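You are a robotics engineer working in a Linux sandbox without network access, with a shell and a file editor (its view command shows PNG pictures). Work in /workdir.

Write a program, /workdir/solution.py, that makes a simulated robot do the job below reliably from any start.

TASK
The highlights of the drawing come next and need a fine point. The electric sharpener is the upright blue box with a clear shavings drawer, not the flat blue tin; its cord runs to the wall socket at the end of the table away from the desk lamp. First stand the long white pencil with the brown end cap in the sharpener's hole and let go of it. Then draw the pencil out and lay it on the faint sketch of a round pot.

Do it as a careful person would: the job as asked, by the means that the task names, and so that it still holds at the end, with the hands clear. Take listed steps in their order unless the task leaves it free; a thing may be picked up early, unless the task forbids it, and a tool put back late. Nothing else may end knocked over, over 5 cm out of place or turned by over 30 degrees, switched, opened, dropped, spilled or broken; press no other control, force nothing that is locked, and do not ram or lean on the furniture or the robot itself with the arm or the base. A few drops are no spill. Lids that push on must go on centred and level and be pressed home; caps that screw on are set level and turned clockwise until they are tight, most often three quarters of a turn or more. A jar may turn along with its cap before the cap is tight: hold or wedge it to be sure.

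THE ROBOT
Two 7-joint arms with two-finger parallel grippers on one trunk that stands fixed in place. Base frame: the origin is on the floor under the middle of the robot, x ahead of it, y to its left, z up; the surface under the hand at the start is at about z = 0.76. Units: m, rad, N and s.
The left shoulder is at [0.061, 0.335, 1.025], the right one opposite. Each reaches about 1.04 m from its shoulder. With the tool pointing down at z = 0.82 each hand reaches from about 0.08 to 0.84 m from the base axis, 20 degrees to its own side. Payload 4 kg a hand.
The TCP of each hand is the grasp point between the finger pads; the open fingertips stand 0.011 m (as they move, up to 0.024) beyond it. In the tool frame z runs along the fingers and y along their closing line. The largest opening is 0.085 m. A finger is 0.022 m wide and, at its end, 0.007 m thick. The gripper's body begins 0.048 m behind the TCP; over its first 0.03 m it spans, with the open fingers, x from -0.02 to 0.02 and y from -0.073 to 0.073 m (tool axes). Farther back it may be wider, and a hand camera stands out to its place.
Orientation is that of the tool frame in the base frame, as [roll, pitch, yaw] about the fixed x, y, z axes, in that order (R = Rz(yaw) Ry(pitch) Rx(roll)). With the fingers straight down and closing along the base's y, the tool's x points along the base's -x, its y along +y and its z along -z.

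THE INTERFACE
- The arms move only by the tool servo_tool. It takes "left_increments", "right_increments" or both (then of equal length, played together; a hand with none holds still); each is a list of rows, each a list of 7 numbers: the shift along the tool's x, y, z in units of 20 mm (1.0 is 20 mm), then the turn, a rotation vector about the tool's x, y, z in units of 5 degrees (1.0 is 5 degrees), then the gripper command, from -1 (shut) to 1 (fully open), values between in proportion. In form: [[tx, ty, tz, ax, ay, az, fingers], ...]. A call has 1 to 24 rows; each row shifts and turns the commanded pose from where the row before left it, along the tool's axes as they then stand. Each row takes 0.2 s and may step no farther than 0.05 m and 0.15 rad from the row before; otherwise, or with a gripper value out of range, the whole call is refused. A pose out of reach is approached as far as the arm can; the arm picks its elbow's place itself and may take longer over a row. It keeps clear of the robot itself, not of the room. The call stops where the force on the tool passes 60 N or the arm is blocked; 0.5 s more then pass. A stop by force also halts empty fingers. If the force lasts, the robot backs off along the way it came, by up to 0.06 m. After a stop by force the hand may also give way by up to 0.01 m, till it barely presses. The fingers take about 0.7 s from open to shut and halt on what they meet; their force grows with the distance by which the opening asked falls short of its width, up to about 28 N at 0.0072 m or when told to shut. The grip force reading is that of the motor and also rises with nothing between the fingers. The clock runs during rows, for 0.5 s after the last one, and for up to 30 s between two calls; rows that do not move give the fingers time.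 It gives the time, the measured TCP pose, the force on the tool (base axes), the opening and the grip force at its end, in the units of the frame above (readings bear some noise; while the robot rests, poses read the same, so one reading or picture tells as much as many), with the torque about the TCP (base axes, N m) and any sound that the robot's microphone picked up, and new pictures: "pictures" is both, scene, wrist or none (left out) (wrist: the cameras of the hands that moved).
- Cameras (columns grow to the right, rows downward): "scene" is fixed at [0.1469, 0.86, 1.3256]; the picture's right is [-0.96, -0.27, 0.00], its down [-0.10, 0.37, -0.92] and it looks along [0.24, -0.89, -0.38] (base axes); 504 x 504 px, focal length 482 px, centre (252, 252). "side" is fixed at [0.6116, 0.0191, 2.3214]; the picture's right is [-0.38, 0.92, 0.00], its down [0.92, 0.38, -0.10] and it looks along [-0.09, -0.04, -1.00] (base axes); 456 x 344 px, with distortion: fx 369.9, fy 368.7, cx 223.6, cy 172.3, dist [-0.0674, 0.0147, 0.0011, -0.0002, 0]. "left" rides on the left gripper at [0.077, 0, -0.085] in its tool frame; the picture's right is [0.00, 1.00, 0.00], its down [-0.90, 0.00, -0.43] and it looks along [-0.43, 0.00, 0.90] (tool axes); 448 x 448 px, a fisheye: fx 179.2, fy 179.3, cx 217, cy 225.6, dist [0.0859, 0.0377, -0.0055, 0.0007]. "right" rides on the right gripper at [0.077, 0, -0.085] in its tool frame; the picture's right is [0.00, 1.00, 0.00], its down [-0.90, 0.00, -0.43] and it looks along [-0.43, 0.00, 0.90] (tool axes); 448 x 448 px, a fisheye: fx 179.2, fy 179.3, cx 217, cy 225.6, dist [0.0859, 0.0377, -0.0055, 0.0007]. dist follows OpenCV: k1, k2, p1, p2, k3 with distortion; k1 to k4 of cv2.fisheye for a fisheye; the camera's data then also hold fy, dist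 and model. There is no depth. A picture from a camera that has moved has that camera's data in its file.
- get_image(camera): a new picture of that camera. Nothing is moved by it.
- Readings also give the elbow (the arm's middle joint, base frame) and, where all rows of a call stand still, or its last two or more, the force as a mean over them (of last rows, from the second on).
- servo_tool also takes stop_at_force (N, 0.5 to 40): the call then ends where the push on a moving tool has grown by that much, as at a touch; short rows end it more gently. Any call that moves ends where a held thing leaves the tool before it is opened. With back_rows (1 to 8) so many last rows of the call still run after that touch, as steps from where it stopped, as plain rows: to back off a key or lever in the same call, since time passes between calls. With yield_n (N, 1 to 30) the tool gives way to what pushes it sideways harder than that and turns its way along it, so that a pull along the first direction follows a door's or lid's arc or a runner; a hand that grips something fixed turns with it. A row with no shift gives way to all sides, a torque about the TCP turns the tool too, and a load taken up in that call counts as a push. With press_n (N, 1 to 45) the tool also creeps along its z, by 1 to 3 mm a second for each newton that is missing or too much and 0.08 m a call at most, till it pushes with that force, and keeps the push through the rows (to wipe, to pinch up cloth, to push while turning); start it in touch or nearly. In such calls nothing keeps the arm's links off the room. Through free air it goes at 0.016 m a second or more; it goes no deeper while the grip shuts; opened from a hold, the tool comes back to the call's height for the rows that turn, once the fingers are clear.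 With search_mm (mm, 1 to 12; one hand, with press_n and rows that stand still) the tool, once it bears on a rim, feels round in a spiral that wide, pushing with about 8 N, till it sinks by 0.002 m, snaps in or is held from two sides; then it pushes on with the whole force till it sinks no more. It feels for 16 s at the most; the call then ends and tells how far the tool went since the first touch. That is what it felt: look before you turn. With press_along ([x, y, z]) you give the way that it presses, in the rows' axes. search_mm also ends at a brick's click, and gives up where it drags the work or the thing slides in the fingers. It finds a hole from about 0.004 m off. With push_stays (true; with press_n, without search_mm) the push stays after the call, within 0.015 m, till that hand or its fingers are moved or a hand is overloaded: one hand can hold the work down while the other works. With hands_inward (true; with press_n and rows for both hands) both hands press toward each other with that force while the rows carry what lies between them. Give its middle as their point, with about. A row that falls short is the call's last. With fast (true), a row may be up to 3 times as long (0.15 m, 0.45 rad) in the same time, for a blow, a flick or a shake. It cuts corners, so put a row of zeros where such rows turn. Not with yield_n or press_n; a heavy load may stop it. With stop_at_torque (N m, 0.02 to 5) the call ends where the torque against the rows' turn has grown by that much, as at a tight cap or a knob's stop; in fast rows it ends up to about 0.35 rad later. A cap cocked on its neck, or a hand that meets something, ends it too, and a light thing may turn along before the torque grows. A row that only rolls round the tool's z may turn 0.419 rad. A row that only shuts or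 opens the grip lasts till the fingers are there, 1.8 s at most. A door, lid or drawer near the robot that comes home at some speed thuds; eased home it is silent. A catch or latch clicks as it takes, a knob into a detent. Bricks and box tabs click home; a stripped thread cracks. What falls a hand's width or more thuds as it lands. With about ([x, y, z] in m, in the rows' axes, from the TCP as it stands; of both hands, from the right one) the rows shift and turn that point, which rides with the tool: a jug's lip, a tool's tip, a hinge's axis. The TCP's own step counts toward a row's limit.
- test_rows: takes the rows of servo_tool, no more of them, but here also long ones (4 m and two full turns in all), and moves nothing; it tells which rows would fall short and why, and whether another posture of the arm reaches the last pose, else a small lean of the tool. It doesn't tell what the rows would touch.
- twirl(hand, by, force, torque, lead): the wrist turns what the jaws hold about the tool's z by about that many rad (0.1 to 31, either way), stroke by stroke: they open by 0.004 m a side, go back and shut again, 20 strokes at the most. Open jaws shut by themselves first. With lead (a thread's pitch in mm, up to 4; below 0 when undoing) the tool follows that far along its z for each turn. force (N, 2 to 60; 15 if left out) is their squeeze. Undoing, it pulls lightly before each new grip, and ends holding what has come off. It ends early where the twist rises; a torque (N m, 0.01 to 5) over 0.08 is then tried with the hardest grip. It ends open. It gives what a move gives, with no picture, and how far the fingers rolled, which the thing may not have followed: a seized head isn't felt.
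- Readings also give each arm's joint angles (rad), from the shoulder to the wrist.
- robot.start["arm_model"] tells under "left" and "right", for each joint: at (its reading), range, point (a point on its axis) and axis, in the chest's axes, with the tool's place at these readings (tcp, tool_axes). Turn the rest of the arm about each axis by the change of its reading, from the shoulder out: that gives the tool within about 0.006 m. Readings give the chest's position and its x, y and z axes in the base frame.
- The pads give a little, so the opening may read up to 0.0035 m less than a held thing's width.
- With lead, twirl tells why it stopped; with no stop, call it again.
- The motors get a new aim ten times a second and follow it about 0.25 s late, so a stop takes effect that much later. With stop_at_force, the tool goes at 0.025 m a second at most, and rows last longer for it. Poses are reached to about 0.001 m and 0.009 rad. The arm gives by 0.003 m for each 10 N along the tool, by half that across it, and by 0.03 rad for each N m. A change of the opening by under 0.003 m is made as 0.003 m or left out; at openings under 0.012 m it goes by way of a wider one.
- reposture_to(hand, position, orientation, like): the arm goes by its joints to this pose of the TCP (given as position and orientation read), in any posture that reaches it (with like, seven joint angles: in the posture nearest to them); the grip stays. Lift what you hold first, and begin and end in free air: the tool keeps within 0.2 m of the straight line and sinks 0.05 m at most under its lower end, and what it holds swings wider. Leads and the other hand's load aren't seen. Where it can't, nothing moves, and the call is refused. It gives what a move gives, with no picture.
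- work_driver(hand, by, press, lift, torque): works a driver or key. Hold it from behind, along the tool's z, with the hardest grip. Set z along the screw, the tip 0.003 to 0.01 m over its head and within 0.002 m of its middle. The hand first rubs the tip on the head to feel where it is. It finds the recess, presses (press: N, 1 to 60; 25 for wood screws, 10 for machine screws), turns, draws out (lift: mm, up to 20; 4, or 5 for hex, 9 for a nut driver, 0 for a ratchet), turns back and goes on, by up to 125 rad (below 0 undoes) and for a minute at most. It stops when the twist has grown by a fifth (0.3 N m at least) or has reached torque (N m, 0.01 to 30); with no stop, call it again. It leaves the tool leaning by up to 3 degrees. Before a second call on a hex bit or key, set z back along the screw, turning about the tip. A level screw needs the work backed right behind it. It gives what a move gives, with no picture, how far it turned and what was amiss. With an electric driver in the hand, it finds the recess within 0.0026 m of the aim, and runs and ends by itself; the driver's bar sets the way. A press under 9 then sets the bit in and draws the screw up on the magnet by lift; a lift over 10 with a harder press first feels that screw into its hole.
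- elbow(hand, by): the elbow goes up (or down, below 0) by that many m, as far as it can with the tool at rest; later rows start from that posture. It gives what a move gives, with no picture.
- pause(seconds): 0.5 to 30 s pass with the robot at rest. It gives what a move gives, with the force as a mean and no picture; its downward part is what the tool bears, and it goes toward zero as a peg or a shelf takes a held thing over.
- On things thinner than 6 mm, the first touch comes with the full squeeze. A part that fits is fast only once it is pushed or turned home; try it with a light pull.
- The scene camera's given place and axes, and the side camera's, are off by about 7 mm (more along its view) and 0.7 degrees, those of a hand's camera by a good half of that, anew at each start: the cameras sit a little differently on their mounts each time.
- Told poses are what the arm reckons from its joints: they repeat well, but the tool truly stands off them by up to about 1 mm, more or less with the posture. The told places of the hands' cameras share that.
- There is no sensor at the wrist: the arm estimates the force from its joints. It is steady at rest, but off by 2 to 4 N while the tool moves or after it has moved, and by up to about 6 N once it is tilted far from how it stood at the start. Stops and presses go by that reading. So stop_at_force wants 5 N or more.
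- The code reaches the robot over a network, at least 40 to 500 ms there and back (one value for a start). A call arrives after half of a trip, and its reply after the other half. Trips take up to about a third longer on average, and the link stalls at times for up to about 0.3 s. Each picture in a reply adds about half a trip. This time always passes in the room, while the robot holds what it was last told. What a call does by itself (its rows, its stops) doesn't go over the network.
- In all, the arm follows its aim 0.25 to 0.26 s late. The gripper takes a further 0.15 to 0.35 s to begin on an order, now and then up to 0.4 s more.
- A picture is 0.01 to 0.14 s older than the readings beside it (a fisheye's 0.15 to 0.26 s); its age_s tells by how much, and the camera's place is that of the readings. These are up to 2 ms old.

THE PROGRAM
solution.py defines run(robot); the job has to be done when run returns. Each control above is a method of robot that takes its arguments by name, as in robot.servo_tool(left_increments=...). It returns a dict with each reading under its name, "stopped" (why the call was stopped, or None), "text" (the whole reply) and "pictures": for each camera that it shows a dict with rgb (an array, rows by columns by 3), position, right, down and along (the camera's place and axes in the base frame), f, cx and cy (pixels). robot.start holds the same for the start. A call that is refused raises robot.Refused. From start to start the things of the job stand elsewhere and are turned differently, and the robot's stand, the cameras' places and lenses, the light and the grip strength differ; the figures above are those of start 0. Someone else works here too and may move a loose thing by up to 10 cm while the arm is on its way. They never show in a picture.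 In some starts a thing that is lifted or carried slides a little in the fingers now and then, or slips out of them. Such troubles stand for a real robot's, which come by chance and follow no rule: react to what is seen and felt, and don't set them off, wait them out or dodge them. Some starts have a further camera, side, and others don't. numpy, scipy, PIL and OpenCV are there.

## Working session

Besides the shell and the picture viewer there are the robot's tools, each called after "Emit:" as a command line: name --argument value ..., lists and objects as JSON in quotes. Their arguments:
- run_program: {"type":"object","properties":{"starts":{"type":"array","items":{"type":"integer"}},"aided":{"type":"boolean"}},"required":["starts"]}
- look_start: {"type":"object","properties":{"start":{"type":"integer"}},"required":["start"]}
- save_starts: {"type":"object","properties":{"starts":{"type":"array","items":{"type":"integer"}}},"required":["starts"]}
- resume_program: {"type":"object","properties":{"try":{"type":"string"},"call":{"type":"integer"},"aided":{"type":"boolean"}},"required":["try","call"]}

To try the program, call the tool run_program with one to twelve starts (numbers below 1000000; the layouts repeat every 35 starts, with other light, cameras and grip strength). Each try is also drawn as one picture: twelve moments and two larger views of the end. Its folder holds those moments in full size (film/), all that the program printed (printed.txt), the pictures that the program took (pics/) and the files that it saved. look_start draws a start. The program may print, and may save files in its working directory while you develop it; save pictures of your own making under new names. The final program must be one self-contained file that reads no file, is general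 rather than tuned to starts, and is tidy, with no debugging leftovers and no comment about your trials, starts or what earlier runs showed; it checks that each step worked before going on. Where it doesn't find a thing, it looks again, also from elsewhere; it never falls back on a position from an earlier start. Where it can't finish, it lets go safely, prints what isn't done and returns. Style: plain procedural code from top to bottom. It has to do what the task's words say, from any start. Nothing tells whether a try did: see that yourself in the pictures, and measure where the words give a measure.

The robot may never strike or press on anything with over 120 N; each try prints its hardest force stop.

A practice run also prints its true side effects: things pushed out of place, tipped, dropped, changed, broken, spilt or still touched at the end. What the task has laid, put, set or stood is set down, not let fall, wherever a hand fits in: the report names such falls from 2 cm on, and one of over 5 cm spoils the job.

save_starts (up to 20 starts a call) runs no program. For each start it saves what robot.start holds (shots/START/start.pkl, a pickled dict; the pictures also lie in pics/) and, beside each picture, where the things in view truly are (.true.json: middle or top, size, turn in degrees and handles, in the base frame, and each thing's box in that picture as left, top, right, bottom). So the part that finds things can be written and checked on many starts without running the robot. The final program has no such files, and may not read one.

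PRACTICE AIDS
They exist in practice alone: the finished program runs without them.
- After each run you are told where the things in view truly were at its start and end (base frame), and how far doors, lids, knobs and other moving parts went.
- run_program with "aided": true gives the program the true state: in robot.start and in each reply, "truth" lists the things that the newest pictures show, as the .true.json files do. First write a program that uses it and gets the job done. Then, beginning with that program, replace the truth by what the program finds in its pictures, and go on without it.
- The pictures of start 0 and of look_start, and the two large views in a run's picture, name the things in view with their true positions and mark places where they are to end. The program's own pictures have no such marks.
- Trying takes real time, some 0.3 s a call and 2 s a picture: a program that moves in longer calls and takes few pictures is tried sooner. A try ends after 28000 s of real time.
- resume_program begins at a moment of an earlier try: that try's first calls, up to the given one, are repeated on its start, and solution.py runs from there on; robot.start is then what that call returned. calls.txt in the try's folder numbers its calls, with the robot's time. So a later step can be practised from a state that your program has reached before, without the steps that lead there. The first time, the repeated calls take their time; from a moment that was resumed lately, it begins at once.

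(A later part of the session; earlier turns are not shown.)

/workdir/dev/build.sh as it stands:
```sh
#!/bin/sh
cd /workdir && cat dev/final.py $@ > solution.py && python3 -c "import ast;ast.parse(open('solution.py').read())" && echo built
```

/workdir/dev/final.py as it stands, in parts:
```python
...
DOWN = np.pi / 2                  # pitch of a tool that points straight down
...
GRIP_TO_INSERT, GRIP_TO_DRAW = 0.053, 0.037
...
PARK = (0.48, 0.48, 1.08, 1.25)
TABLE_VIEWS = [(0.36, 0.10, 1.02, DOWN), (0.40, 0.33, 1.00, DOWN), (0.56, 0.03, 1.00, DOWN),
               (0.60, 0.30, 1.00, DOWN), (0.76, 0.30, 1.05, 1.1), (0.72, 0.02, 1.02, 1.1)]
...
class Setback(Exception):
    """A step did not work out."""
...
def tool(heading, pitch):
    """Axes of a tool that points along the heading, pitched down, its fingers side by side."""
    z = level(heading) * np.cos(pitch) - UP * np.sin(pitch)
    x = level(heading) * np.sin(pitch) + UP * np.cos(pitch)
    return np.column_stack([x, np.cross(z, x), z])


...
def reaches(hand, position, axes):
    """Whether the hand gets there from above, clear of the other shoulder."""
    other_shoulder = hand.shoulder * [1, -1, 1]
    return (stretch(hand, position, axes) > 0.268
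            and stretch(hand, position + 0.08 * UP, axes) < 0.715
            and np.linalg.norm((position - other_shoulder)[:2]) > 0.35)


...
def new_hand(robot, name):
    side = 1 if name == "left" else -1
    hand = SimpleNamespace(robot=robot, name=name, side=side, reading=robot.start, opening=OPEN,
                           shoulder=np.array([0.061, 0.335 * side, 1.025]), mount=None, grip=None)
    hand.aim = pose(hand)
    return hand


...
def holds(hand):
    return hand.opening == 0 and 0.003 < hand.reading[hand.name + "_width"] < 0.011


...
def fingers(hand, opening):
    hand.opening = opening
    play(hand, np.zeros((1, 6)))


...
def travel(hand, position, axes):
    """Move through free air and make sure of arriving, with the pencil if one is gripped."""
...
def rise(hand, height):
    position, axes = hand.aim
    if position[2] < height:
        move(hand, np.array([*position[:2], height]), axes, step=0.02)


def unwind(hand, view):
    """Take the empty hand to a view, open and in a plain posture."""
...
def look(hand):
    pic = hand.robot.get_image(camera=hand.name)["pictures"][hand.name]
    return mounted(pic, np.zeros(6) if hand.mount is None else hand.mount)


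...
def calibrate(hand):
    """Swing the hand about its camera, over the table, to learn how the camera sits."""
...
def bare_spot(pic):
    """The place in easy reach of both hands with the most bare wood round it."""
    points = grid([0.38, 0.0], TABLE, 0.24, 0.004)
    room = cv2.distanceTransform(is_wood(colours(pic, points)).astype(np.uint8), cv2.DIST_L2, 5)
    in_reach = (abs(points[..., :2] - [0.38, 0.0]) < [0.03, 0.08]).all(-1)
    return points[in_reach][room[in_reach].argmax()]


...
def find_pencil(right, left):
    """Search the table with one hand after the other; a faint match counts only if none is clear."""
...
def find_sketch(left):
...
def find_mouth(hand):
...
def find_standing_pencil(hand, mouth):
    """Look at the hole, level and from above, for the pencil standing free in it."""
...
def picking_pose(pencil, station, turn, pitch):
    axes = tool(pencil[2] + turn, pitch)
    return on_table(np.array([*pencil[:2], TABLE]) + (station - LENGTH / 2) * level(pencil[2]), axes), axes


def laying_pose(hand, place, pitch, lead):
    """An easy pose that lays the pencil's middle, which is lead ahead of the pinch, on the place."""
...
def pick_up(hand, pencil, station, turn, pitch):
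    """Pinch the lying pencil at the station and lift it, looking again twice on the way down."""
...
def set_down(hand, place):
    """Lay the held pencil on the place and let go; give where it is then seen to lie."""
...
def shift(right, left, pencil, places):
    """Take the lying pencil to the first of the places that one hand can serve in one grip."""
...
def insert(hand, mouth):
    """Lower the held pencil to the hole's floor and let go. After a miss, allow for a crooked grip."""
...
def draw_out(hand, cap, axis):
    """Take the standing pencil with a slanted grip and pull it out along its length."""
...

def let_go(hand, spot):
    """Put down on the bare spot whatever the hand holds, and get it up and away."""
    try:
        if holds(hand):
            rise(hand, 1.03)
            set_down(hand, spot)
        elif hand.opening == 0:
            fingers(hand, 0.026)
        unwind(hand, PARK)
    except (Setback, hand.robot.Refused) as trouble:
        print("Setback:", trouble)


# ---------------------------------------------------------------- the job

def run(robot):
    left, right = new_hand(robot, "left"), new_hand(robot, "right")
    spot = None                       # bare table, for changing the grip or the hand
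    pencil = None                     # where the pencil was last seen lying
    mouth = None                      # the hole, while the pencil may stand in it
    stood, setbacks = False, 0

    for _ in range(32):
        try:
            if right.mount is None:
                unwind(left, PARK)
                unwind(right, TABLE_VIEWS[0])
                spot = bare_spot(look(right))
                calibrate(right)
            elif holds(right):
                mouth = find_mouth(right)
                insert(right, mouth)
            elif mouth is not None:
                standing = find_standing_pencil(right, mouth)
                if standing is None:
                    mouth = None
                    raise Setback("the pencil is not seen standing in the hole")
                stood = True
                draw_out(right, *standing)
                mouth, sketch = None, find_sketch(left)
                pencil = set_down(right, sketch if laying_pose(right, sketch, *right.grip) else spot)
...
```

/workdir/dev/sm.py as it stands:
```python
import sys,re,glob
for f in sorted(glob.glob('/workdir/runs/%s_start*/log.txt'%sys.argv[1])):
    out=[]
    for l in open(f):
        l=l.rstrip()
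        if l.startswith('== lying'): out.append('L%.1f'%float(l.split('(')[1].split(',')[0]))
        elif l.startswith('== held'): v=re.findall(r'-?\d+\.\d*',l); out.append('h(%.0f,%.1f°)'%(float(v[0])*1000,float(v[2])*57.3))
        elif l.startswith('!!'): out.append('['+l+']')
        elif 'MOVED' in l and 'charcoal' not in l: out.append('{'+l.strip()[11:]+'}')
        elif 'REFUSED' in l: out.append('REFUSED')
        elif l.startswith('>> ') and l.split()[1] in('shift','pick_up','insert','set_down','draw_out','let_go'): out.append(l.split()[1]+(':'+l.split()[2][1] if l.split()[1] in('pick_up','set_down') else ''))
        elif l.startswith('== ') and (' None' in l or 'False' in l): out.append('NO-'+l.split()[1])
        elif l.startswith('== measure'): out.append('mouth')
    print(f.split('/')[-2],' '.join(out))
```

Emit:
run_program --starts '[46,52,43,51,47,48]' --aided true

```text
start 46: the program ran to its end; ended at 183 s after 70 calls; force stops 0; side effects: none; picture: runs/011_start46/film.png
truly, at the start (base frame, m): white charcoal pencil middle [0.351, -0.231, 0.764], turned -19.0 degrees; sharpener top [0.95, -0.335, 0.825], turned 11.0 degrees; pot sketch middle [0.702, 0.199, 0.76], its own corners [[0.559, 0.311, 0.76], [0.549, 0.101, 0.76], [0.846, 0.088, 0.76], [0.855, 0.298, 0.76]], 100% lying open; medium charcoal pencil middle [0.42, 0.35, 0.763], turned -90.0 degrees; soft charcoal pencil middle [0.617, 0.025, 0.763], turned -170.0 degrees; paper blending stump middle [0.34, 0.35, 0.766], turned -90.0 degrees; medium charcoal pencil middle [0.65, 0.015, 0.763], turned -168.0 degrees; sandpaper block middle [0.57, -0.22, 0.764], turned -70.0 degrees; soft charcoal pencil middle [0.707, 0.052, 0.763], turned -163.0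 degrees; medium charcoal pencil middle [0.7, 0.033, 0.763], turned -168.0 degrees; soft charcoal pencil middle [0.692, -0.004, 0.763], turned -170.0 degrees; medium charcoal pencil middle [0.718, 0.021, 0.763], turned 12.0 degrees; soft charcoal pencil middle [0.723, 0.046, 0.763], turned -168.0 degrees; sponge middle [0.555, -0.46, 0.776]
truly, at the end (base frame, m): white charcoal pencil middle [0.707, 0.197, 0.764], turned 59.0 degrees; sharpener top [0.95, -0.335, 0.825], turned 11.0 degrees; pot sketch middle [0.702, 0.2, 0.76], its own corners [[0.558, 0.311, 0.76], [0.549, 0.101, 0.76], [0.846, 0.088, 0.76], [0.855, 0.298, 0.76]], 100% lying open; sponge middle [0.555, -0.46, 0.776]; medium charcoal pencil middle [0.42, 0.35, 0.763], turned -90.0 degrees; paper blending stump middle [0.34, 0.35, 0.766], turned -90.0 degrees; electric eraser middle [0.687, -0.44, 0.769], turned 0.0 degrees; finished leaf study middle [0.665, 0.545, 0.76], its own corners [[0.511, 0.642, 0.76], [0.522, 0.432, 0.76], [0.819, 0.448, 0.762], [0.808, 0.658, 0.76]], 100% lying open; electric eraser button middle [0.703, -0.44, 0.779], slid to -0.0 (shut 0.0, open 0.002); hard charcoal pencil middle [0.69, -0.385, 0.763], turned -4.0 degrees; thin paper stump middle [0.68, -0.345, 0.764], turned 5.0 degrees; sandpaper block middle [0.57, -0.22, 0.764], turned -70.0 degrees; pencil pot middle [0.79, -0.46, 0.81], turned -90.0 degrees; small blending brush middle [0.69, -0.3, 0.764], turned -13.0 degrees
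truly, parts that move: electric eraser button slides from 0 (shut) to 2 (open) mm: -0 at the start, -0 to -0 on the way, -0 at the end; compass leg turns from 0 (shut) to 45 (open) degrees: 0 at the start, 0 to 0 on the way, 0 at the end; dial turns from 0 (shut) to 355 (open) degrees: 0 at the start, 0 to 0 on the way, 0 at the end
Done: the pencil stood in the sharpener and now lies on the pot sketch.
time 182.1

start 52: the program ran to its end; ended at 156 s after 69 calls; force stops 0; side effects: none; picture: runs/011_start52/film.png
truly, at the start (base frame, m): white charcoal pencil middle [0.28, 0.001, 0.764], turned 82.0 degrees; sharpener top [0.817, -0.227, 0.825], turned -46.0 degrees; pot sketch middle [0.652, 0.249, 0.76], its own corners [[0.509, 0.361, 0.76], [0.499, 0.151, 0.76], [0.796, 0.138, 0.76], [0.805, 0.348, 0.76]], 100% lying open; sandpaper block middle [0.52, -0.17, 0.764], turned -70.0 degrees; soft charcoal pencil middle [0.567, 0.075, 0.763], turned -170.0 degrees; medium charcoal pencil middle [0.6, 0.065, 0.763], turned -168.0 degrees; medium charcoal pencil middle [0.37, 0.4, 0.763], turned -90.0 degrees; soft charcoal pencil middle [0.657, 0.102, 0.763], turned -163.0 degrees; medium charcoal pencil middle [0.65, 0.083, 0.763], turned -168.0 degrees; soft charcoal pencil middle [0.673, 0.096, 0.763], turned -168.0 degrees; medium charcoal pencil middle [0.668, 0.071, 0.763], turned 12.0 degrees; sponge middle [0.505, -0.41, 0.776]; soft charcoal pencil middle [0.642, 0.046, 0.763], turned -170.0 degrees; paper blending stump middle [0.29, 0.4, 0.766], turned -90.0 degrees; vinyl eraser middle [0.61, -0.08, 0.766], turned 15.0 degrees; thin paper stump middle [0.63, -0.295, 0.764], turned 5.0 degrees
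truly, at the end (base frame, m): white charcoal pencil middle [0.657, 0.261, 0.764], turned 65.0 degrees; sharpener top [0.817, -0.227, 0.825], turned -46.0 degrees; pot sketch middle [0.652, 0.249, 0.76], its own corners [[0.509, 0.361, 0.76], [0.499, 0.151, 0.76], [0.796, 0.138, 0.76], [0.805, 0.347, 0.76]], 100% lying open; sponge middle [0.505, -0.41, 0.776]; medium charcoal pencil middle [0.37, 0.4, 0.763], turned -90.0 degrees; electric eraser middle [0.637, -0.39, 0.769], turned 0.0 degrees; finished leaf study middle [0.615, 0.595, 0.76], its own corners [[0.461, 0.692, 0.76], [0.472, 0.482, 0.76], [0.769, 0.498, 0.762], [0.758, 0.708, 0.76]], 100% lying open; paper blending stump middle [0.29, 0.4, 0.766], turned -90.0 degrees; hard charcoal pencil middle [0.64, -0.335, 0.763], turned -4.0 degrees; pencil pot middle [0.74, -0.41, 0.81], turned -90.0 degrees; thin paper stump middle [0.63, -0.295, 0.764], turned 5.0 degrees; drawing board middle [0.58, -0.765, 0.809], turned -90.0 degrees; small blending brush middle [0.64, -0.25, 0.764], turned -13.0 degrees; sandpaper block middle [0.52, -0.17, 0.764], turned -70.0 degrees
truly, parts that move: electric eraser button slides from 0 (shut) to 2 (open) mm: -0 at the start, -0 to -0 on the way, -0 at the end; compass leg turns from 0 (shut) to 45 (open) degrees: 0 at the start, 0 to 0 on the way, 0 at the end
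Done: the pencil stood in the sharpener and now lies on the pot sketch.
time 155.5

start 43: the program ran to its end; ended at 259 s after 106 calls; force stops 0; side effects: none; picture: runs/011_start43/film.png
truly, at the start (base frame, m): white charcoal pencil middle [0.314, 0.105, 0.764], turned -69.0 degrees; sharpener top [0.947, -0.384, 0.825], turned -9.0 degrees; pot sketch middle [0.652, 0.299, 0.76], its own corners [[0.509, 0.411, 0.76], [0.499, 0.201, 0.76], [0.796, 0.188, 0.76], [0.805, 0.397, 0.76]], 100% lying open; sandpaper block middle [0.52, -0.12, 0.764], turned -70.0 degrees; sponge middle [0.505, -0.36, 0.776]; soft charcoal pencil middle [0.567, 0.125, 0.763], turned -170.0 degrees; thin paper stump middle [0.63, -0.245, 0.764], turned 5.0 degrees; small blending brush middle [0.64, -0.2, 0.764], turned -13.0 degrees; vinyl eraser middle [0.61, -0.03, 0.766], turned 15.0 degrees; medium charcoal pencil middle [0.6, 0.114, 0.763], turned -168.0 degrees; hard charcoal pencil middle [0.64, -0.285, 0.763], turned -4.0 degrees; electric eraser middle [0.637, -0.34, 0.769], turned 0.0 degrees; medium charcoal pencil middle [0.65, 0.133, 0.763], turned -168.0 degrees; soft charcoal pencil middle [0.642, 0.096, 0.763], turned -170.0 degrees; soft charcoal pencil middle [0.657, 0.152, 0.763], turned -163.0 degrees; medium charcoal pencil middle [0.668, 0.121, 0.763], turned 12.0 degrees
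truly, at the end (base frame, m): white charcoal pencil middle [0.653, 0.299, 0.764], turned 67.0 degrees; sharpener top [0.947, -0.384, 0.825], turned -9.0 degrees; pot sketch middle [0.653, 0.299, 0.76], its own corners [[0.509, 0.411, 0.76], [0.5, 0.201, 0.76], [0.796, 0.188, 0.76], [0.805, 0.398, 0.76]], 100% lying open; sponge middle [0.505, -0.36, 0.776]; medium charcoal pencil middle [0.37, 0.45, 0.763], turned -90.0 degrees; paper blending stump middle [0.29, 0.45, 0.766], turned -90.0 degrees; electric eraser middle [0.637, -0.34, 0.769], turned 0.0 degrees; drawing board middle [0.58, -0.715, 0.809], turned -90.0 degrees; finished leaf study middle [0.615, 0.645, 0.76], its own corners [[0.461, 0.742, 0.76], [0.472, 0.532, 0.76], [0.769, 0.548, 0.762], [0.758, 0.757, 0.76]], 100% lying open; pencil pot middle [0.74, -0.36, 0.81], turned -90.0 degrees; hard charcoal pencil middle [0.64, -0.285, 0.763], turned -4.0 degrees; thin paper stump middle [0.63, -0.245, 0.764], turned 5.0 degrees; drawing board clip middle [0.722, -0.715, 0.814], turned to -0.0 degrees (shut 0.0, open 32.0)
truly, parts that move: electric eraser button slides from 0 (shut) to 2 (open) mm: -0 at the start, -0 to -0 on the way, -0 at the end; compass leg turns from 0 (shut) to 45 (open) degrees: 0 at the start, 0 to 0 on the way, 0 at the end; drawing board clip turns from 0 (shut) to 32 (open) degrees: -0 at the start, -0 to -0 on the way, -0 at the end; pastel box lid turns from 0 (shut) to 105 (open) degrees: -0 at the start, -0 to -0 on the way, -0 at the end; dial turns from 0 (shut) to 355 (open) degrees: 0 at the start, 0 to 0 on the way, 0 at the end
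Done: the pencil stood in the sharpener and now lies on the pot sketch.
time 258.7

start 51: the program ran to its end; ended at 164 s after 74 calls; force stops 0; side effects: none; picture: runs/011_start51/film.png
truly, at the start (base frame, m): white charcoal pencil middle [0.38, 0.021, 0.764], turned -161.0 degrees; sharpener top [0.973, -0.347, 0.825], turned 42.0 degrees; pot sketch middle [0.652, 0.249, 0.76], its own corners [[0.509, 0.361, 0.76], [0.499, 0.151, 0.76], [0.796, 0.138, 0.76], [0.805, 0.347, 0.76]], 100% lying open; sandpaper block middle [0.52, -0.17, 0.764], turned -70.0 degrees; soft charcoal pencil middle [0.567, 0.075, 0.763], turned -170.0 degrees; sponge middle [0.505, -0.41, 0.776]; thin paper stump middle [0.63, -0.295, 0.764], turned 5.0 degrees; medium charcoal pencil middle [0.6, 0.064, 0.763], turned -168.0 degrees; small blending brush middle [0.64, -0.25, 0.764], turned -13.0 degrees; hard charcoal pencil middle [0.64, -0.335, 0.763], turned -4.0 degrees; electric eraser middle [0.637, -0.39, 0.769], turned 0.0 degrees; medium charcoal pencil middle [0.65, 0.083, 0.763], turned -168.0 degrees; soft charcoal pencil middle [0.657, 0.102, 0.763], turned -163.0 degrees; soft charcoal pencil middle [0.642, 0.046, 0.763], turned -170.0 degrees; medium charcoal pencil middle [0.668, 0.071, 0.763], turned 12.0 degrees; vinyl eraser middle [0.61, -0.08, 0.766], turned 15.0 degrees
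truly, at the end (base frame, m): white charcoal pencil middle [0.649, 0.255, 0.764], turned 65.0 degrees; sharpener top [0.973, -0.347, 0.825], turned 42.0 degrees; pot sketch middle [0.653, 0.25, 0.76], its own corners [[0.509, 0.362, 0.76], [0.5, 0.152, 0.76], [0.797, 0.139, 0.76], [0.806, 0.349, 0.76]], 100% lying open; sponge middle [0.505, -0.41, 0.776]; medium charcoal pencil middle [0.37, 0.4, 0.763], turned -90.0 degrees; electric eraser middle [0.637, -0.39, 0.769], turned 0.0 degrees; finished leaf study middle [0.615, 0.595, 0.76], its own corners [[0.461, 0.692, 0.76], [0.472, 0.482, 0.76], [0.769, 0.498, 0.762], [0.758, 0.707, 0.76]], 100% lying open; paper blending stump middle [0.29, 0.4, 0.766], turned -90.0 degrees; hard charcoal pencil middle [0.64, -0.335, 0.763], turned -4.0 degrees; pencil pot middle [0.74, -0.41, 0.81], turned -90.0 degrees; thin paper stump middle [0.63, -0.295, 0.764], turned 5.0 degrees; drawing board middle [0.58, -0.765, 0.809], turned -90.0 degrees; small blending brush middle [0.64, -0.25, 0.764], turned -13.0 degrees; sandpaper block middle [0.52, -0.17, 0.764], turned -70.0 degrees
truly, parts that move: electric eraser button slides from 0 (shut) to 2 (open) mm: -0 at the start, -0 to -0 on the way, -0 at the end; compass leg turns from 0 (shut) to 45 (open) degrees: 0 at the start, 0 to 0 on the way, 0 at the end; pastel box lid turns from 0 (shut) to 105 (open) degrees: -0 at the start, -0 to -0 on the way, -0 at the end; dial turns from 0 (shut) to 355 (open) degrees: 0 at the start, 0 to 0 on the way, 0 at the end
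Done: the pencil stood in the sharpener and now lies on the pot sketch.
time 163.2

start 47: the program ran to its end; ended at 220 s after 94 calls; force stops 0; side effects: none; picture: runs/011_start47/film.png
truly, at the start (base frame, m): white charcoal pencil middle [0.259, -0.263, 0.764], turned -38.0 degrees; sharpener top [0.933, -0.391, 0.825], turned 120.0 degrees; pot sketch middle [0.652, 0.249, 0.76], its own corners [[0.509, 0.361, 0.76], [0.499, 0.151, 0.76], [0.796, 0.138, 0.76], [0.805, 0.347, 0.76]], 100% lying open; sponge middle [0.505, -0.41, 0.776]; soft charcoal pencil middle [0.567, 0.075, 0.763], turned -170.0 degrees; medium charcoal pencil middle [0.6, 0.064, 0.763], turned -168.0 degrees; sandpaper block middle [0.52, -0.17, 0.764], turned -70.0 degrees; soft charcoal pencil middle [0.642, 0.046, 0.763], turned -170.0 degrees; medium charcoal pencil middle [0.65, 0.083, 0.763], turned -168.0 degrees; medium charcoal pencil middle [0.668, 0.071, 0.763], turned 12.0 degrees; soft charcoal pencil middle [0.657, 0.102, 0.763], turned -163.0 degrees; vinyl eraser middle [0.61, -0.08, 0.766], turned 15.0 degrees; soft charcoal pencil middle [0.673, 0.096, 0.763], turned -168.0 degrees; thin paper stump middle [0.63, -0.295, 0.764], turned 5.0 degrees; hard charcoal pencil middle [0.64, -0.335, 0.763], turned -4.0 degrees; electric eraser middle [0.637, -0.39, 0.769], turned 0.0 degrees
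truly, at the end (base frame, m): white charcoal pencil middle [0.655, 0.25, 0.764], turned 64.0 degrees; sharpener top [0.933, -0.391, 0.825], turned 120.0 degrees; pot sketch middle [0.654, 0.251, 0.76], its own corners [[0.51, 0.362, 0.76], [0.5, 0.153, 0.76], [0.797, 0.139, 0.76], [0.807, 0.349, 0.76]], 100% lying open; sponge middle [0.505, -0.41, 0.776]; medium charcoal pencil middle [0.37, 0.4, 0.763], turned -90.0 degrees; electric eraser middle [0.637, -0.39, 0.769], turned 0.0 degrees; finished leaf study middle [0.615, 0.595, 0.76], its own corners [[0.461, 0.692, 0.76], [0.472, 0.482, 0.76], [0.769, 0.498, 0.762], [0.758, 0.707, 0.76]], 100% lying open; paper blending stump middle [0.29, 0.4, 0.766], turned -90.0 degrees; hard charcoal pencil middle [0.64, -0.335, 0.763], turned -4.0 degrees; pencil pot middle [0.74, -0.41, 0.81], turned -90.0 degrees; thin paper stump middle [0.63, -0.295, 0.764], turned 5.0 degrees; drawing board middle [0.58, -0.765, 0.809], turned -90.0 degrees; small blending brush middle [0.64, -0.25, 0.764], turned -13.0 degrees; sandpaper block middle [0.52, -0.17, 0.764], turned -70.0 degrees
truly, parts that move: electric eraser button slides from 0 (shut) to 2 (open) mm: -0 at the start, -0 to -0 on the way, -0 at the end; compass leg turns from 0 (shut) to 45 (open) degrees: 0 at the start, 0 to 0 on the way, 0 at the end; drawing board clip turns from 0 (shut) to 32 (open) degrees: -0 at the start, -0 to -0 on the way, -0 at the end; dial turns from 0 (shut) to 355 (open) degrees: 0 at the start, 0 to 0 on the way, 0 at the end
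Done: the pencil stood in the sharpener and now lies on the pot sketch.
time 220.0

start 48: the program ran to its end; ended at 249 s after 91 calls; force stops 0; side effects: none; picture: runs/011_start48/film.png
truly, at the start (base frame, m): white charcoal pencil middle [0.268, -0.223, 0.764], turned -96.0 degrees; sharpener top [0.985, -0.27, 0.825], turned -97.0 degrees; pot sketch middle [0.652, 0.299, 0.76], its own corners [[0.509, 0.411, 0.76], [0.499, 0.201, 0.76], [0.796, 0.188, 0.76], [0.805, 0.397, 0.76]], 100% lying open; soft charcoal pencil middle [0.567, 0.125, 0.763], turned -170.0 degrees; medium charcoal pencil middle [0.6, 0.114, 0.763], turned -168.0 degrees; soft charcoal pencil middle [0.642, 0.096, 0.763], turned -170.0 degrees; medium charcoal pencil middle [0.65, 0.133, 0.763], turned -168.0 degrees; sandpaper block middle [0.52, -0.12, 0.764], turned -70.0 degrees; medium charcoal pencil middle [0.668, 0.121, 0.763], turned 12.0 degrees; soft charcoal pencil middle [0.657, 0.152, 0.763], turned -163.0 degrees; vinyl eraser middle [0.61, -0.03, 0.766], turned 15.0 degrees; sponge middle [0.505, -0.36, 0.776]; soft charcoal pencil middle [0.673, 0.146, 0.763], turned -168.0 degrees; thin paper stump middle [0.63, -0.245, 0.764], turned 5.0 degrees; large blending brush middle [0.729, 0.105, 0.764], turned 48.0 degrees; small blending brush middle [0.64, -0.2, 0.764], turned -13.0 degrees
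truly, at the end (base frame, m): white charcoal pencil middle [0.645, 0.3, 0.764], turned 67.0 degrees; sharpener top [0.985, -0.27, 0.825], turned -97.0 degrees; pot sketch middle [0.652, 0.299, 0.76], its own corners [[0.509, 0.411, 0.76], [0.499, 0.201, 0.76], [0.796, 0.188, 0.76], [0.805, 0.397, 0.76]], 100% lying open; sponge middle [0.505, -0.36, 0.776]; medium charcoal pencil middle [0.37, 0.45, 0.763], turned -90.0 degrees; paper blending stump middle [0.29, 0.45, 0.766], turned -90.0 degrees; electric eraser middle [0.637, -0.34, 0.769], turned 0.0 degrees; drawing board middle [0.58, -0.715, 0.809], turned -90.0 degrees; finished leaf study middle [0.615, 0.645, 0.76], its own corners [[0.461, 0.742, 0.76], [0.472, 0.532, 0.76], [0.769, 0.548, 0.762], [0.758, 0.757, 0.76]], 100% lying open; pencil pot middle [0.74, -0.36, 0.81], turned -90.0 degrees; hard charcoal pencil middle [0.64, -0.285, 0.763], turned -4.0 degrees; thin paper stump middle [0.63, -0.245, 0.764], turned 5.0 degrees; drawing board clip middle [0.722, -0.715, 0.814], turned to -0.0 degrees (shut 0.0, open 32.0)
truly, parts that move: electric eraser button slides from 0 (shut) to 2 (open) mm: -0 at the start, -0 to -0 on the way, -0 at the end; compass leg turns from 0 (shut) to 45 (open) degrees: 0 at the start, 0 to 0 on the way, 0 at the end; dial turns from 0 (shut) to 355 (open) degrees: 0 at the start, 0 to 0 on the way, 0 at the end; drawing board clip turns from 0 (shut) to 32 (open) degrees: -0 at the start, -0 to -0 on the way, -0 at the end
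Done: the pencil stood in the sharpener and now lies on the pot sketch.
time 247.7
```

```bash
cd /workdir && python3 dev/sm.py 011; cp dev/final.py dev/final_v3.py
```

```text
011_start43 L6.1 shift pick_up:l L11.3 L7.3 set_down:l L12.2 pick_up:r L10.2 L9.2 mouth insert h(-106,1.0°) draw_out set_down:r L7.7
011_start46 L4.6 pick_up:r L10.9 L12.2 mouth insert h(-111,-7.8°) draw_out set_down:r L6.5
011_start47 L2.8 L6.2 shift pick_up:r L11.9 L10.7 set_down:r L8.4 pick_up:r L6.6 L7.2 mouth insert h(-109,0.7°) draw_out set_down:r L7.3
011_start48 L6.5 shift pick_up:r L9.9 L8.2 set_down:r L6.8 pick_up:r L8.3 L10.4 mouth insert h(-107,0.9°) draw_out set_down:r L3.5
011_start51 L4.9 pick_up:r L10.0 L6.5 mouth insert h(-108,-2.8°) draw_out NO-sketch_in set_down:r L6.4
011_start52 L9.8 pick_up:r L11.6 L8.2 mouth insert h(-108,0.7°) draw_out set_down:r L5.2
```

View /workdir/runs/011_start46/film.png

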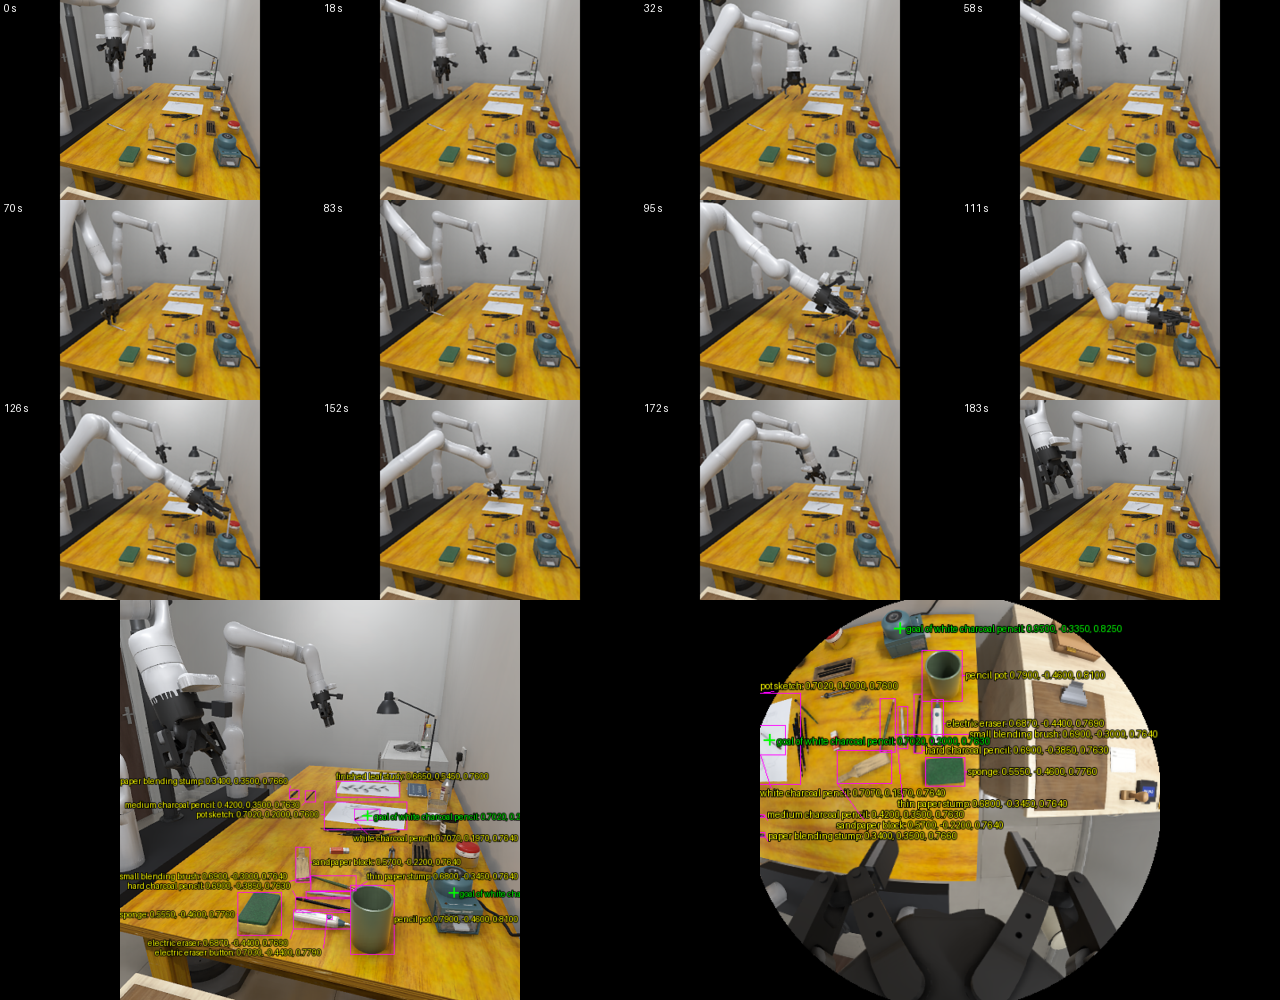

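```bash
cd /workdir && python3 - <<'E'
s=open('dev/final.py').read()
old=s[s.index('def let_go(hand, spot):'):]
new='''def let_go(hand, spot):
    """Put down on the bare spot whatever the hand holds, and get it away; tell whether that worked."""
    for _ in range(3):
        try:
            if holds(hand):
                rise(hand, 1.03)
                set_down(hand, spot)
            elif hand.opening == 0:
                fingers(hand, 0.026)
            unwind(hand, PARK)
            return True
        except (Setback, hand.robot.Refused) as trouble:
            print("Setback:", trouble)
    return False


# ---------------------------------------------------------------- the job

def run(robot):
    left, right = new_hand(robot, "left"), new_hand(robot, "right")
    spot = None                       # bare table, for changing the grip or the hand
    pencil = None                     # where the pencil was last seen lying
    mouth = None                      # the hole, while the pencil may stand in it
    stood, setbacks = False, 0

    for _ in range(32):
        try:
            if right.mount is None:
                unwind(left, PARK)
                unwind(right, TABLE_VIEWS[0])
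                spot = bare_spot(look(right))
                calibrate(right)
            elif holds(right):
                mouth = find_mouth(right)
                insert(right, mouth)
            elif mouth is not None:
                standing = find_standing_pencil(right, mouth)
                if standing is None:
                    mouth = None
                    raise Setback("the pencil is not seen standing in the hole")
                stood = True
                draw_out(right, *standing)
                mouth, sketch = None, find_sketch(left)
                pencil = set_down(right, sketch if laying_pose(right, sketch, *right.grip) else spot)
            elif pencil is None:
                pencil = find_pencil(right, left)
                if pencil is None:
                    mouth = find_mouth(right)
            elif stood:
                unwind(left, PARK)
                unwind(right, PARK)
                sketch = find_sketch(left)
                if np.linalg.norm(pencil[:2] - sketch[:2]) < 0.04:
                    print("Done: the pencil stood in the sharpener and now lies on the pot sketch.")
                    return
                pencil = shift(right, left, pencil, [sketch, spot])
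            elif reaches(right, *picking_pose(pencil, GRIP_TO_INSERT, np.pi, DOWN)):
                unwind(left, PARK)
                pick_up(right, pencil, GRIP_TO_INSERT, np.pi, DOWN)
                pencil = None
                travel(right, np.array([0.44, -0.1, 0.9]), tool(0.2, DOWN))
            else:
                pencil = shift(right, left, pencil, [spot])
        except (Setback, robot.Refused) as trouble:
            print("Setback:", trouble)
            pencil, setbacks = None, setbacks + 1
            mouth = None if holds(right) else mouth
            if not (let_go(right, spot) and let_go(left, spot)) or setbacks == 8:
                break

    for hand in (right, left):
        let_go(hand, spot)
    print("Not done: the pencil was not laid on the pot sketch"
          + ("." if stood else ", nor seen standing in the sharpener."))
'''
open('dev/final.py','w').write(s.replace(old,new))
E
dev/build.sh dev/dbg.py
```

```text
built
```

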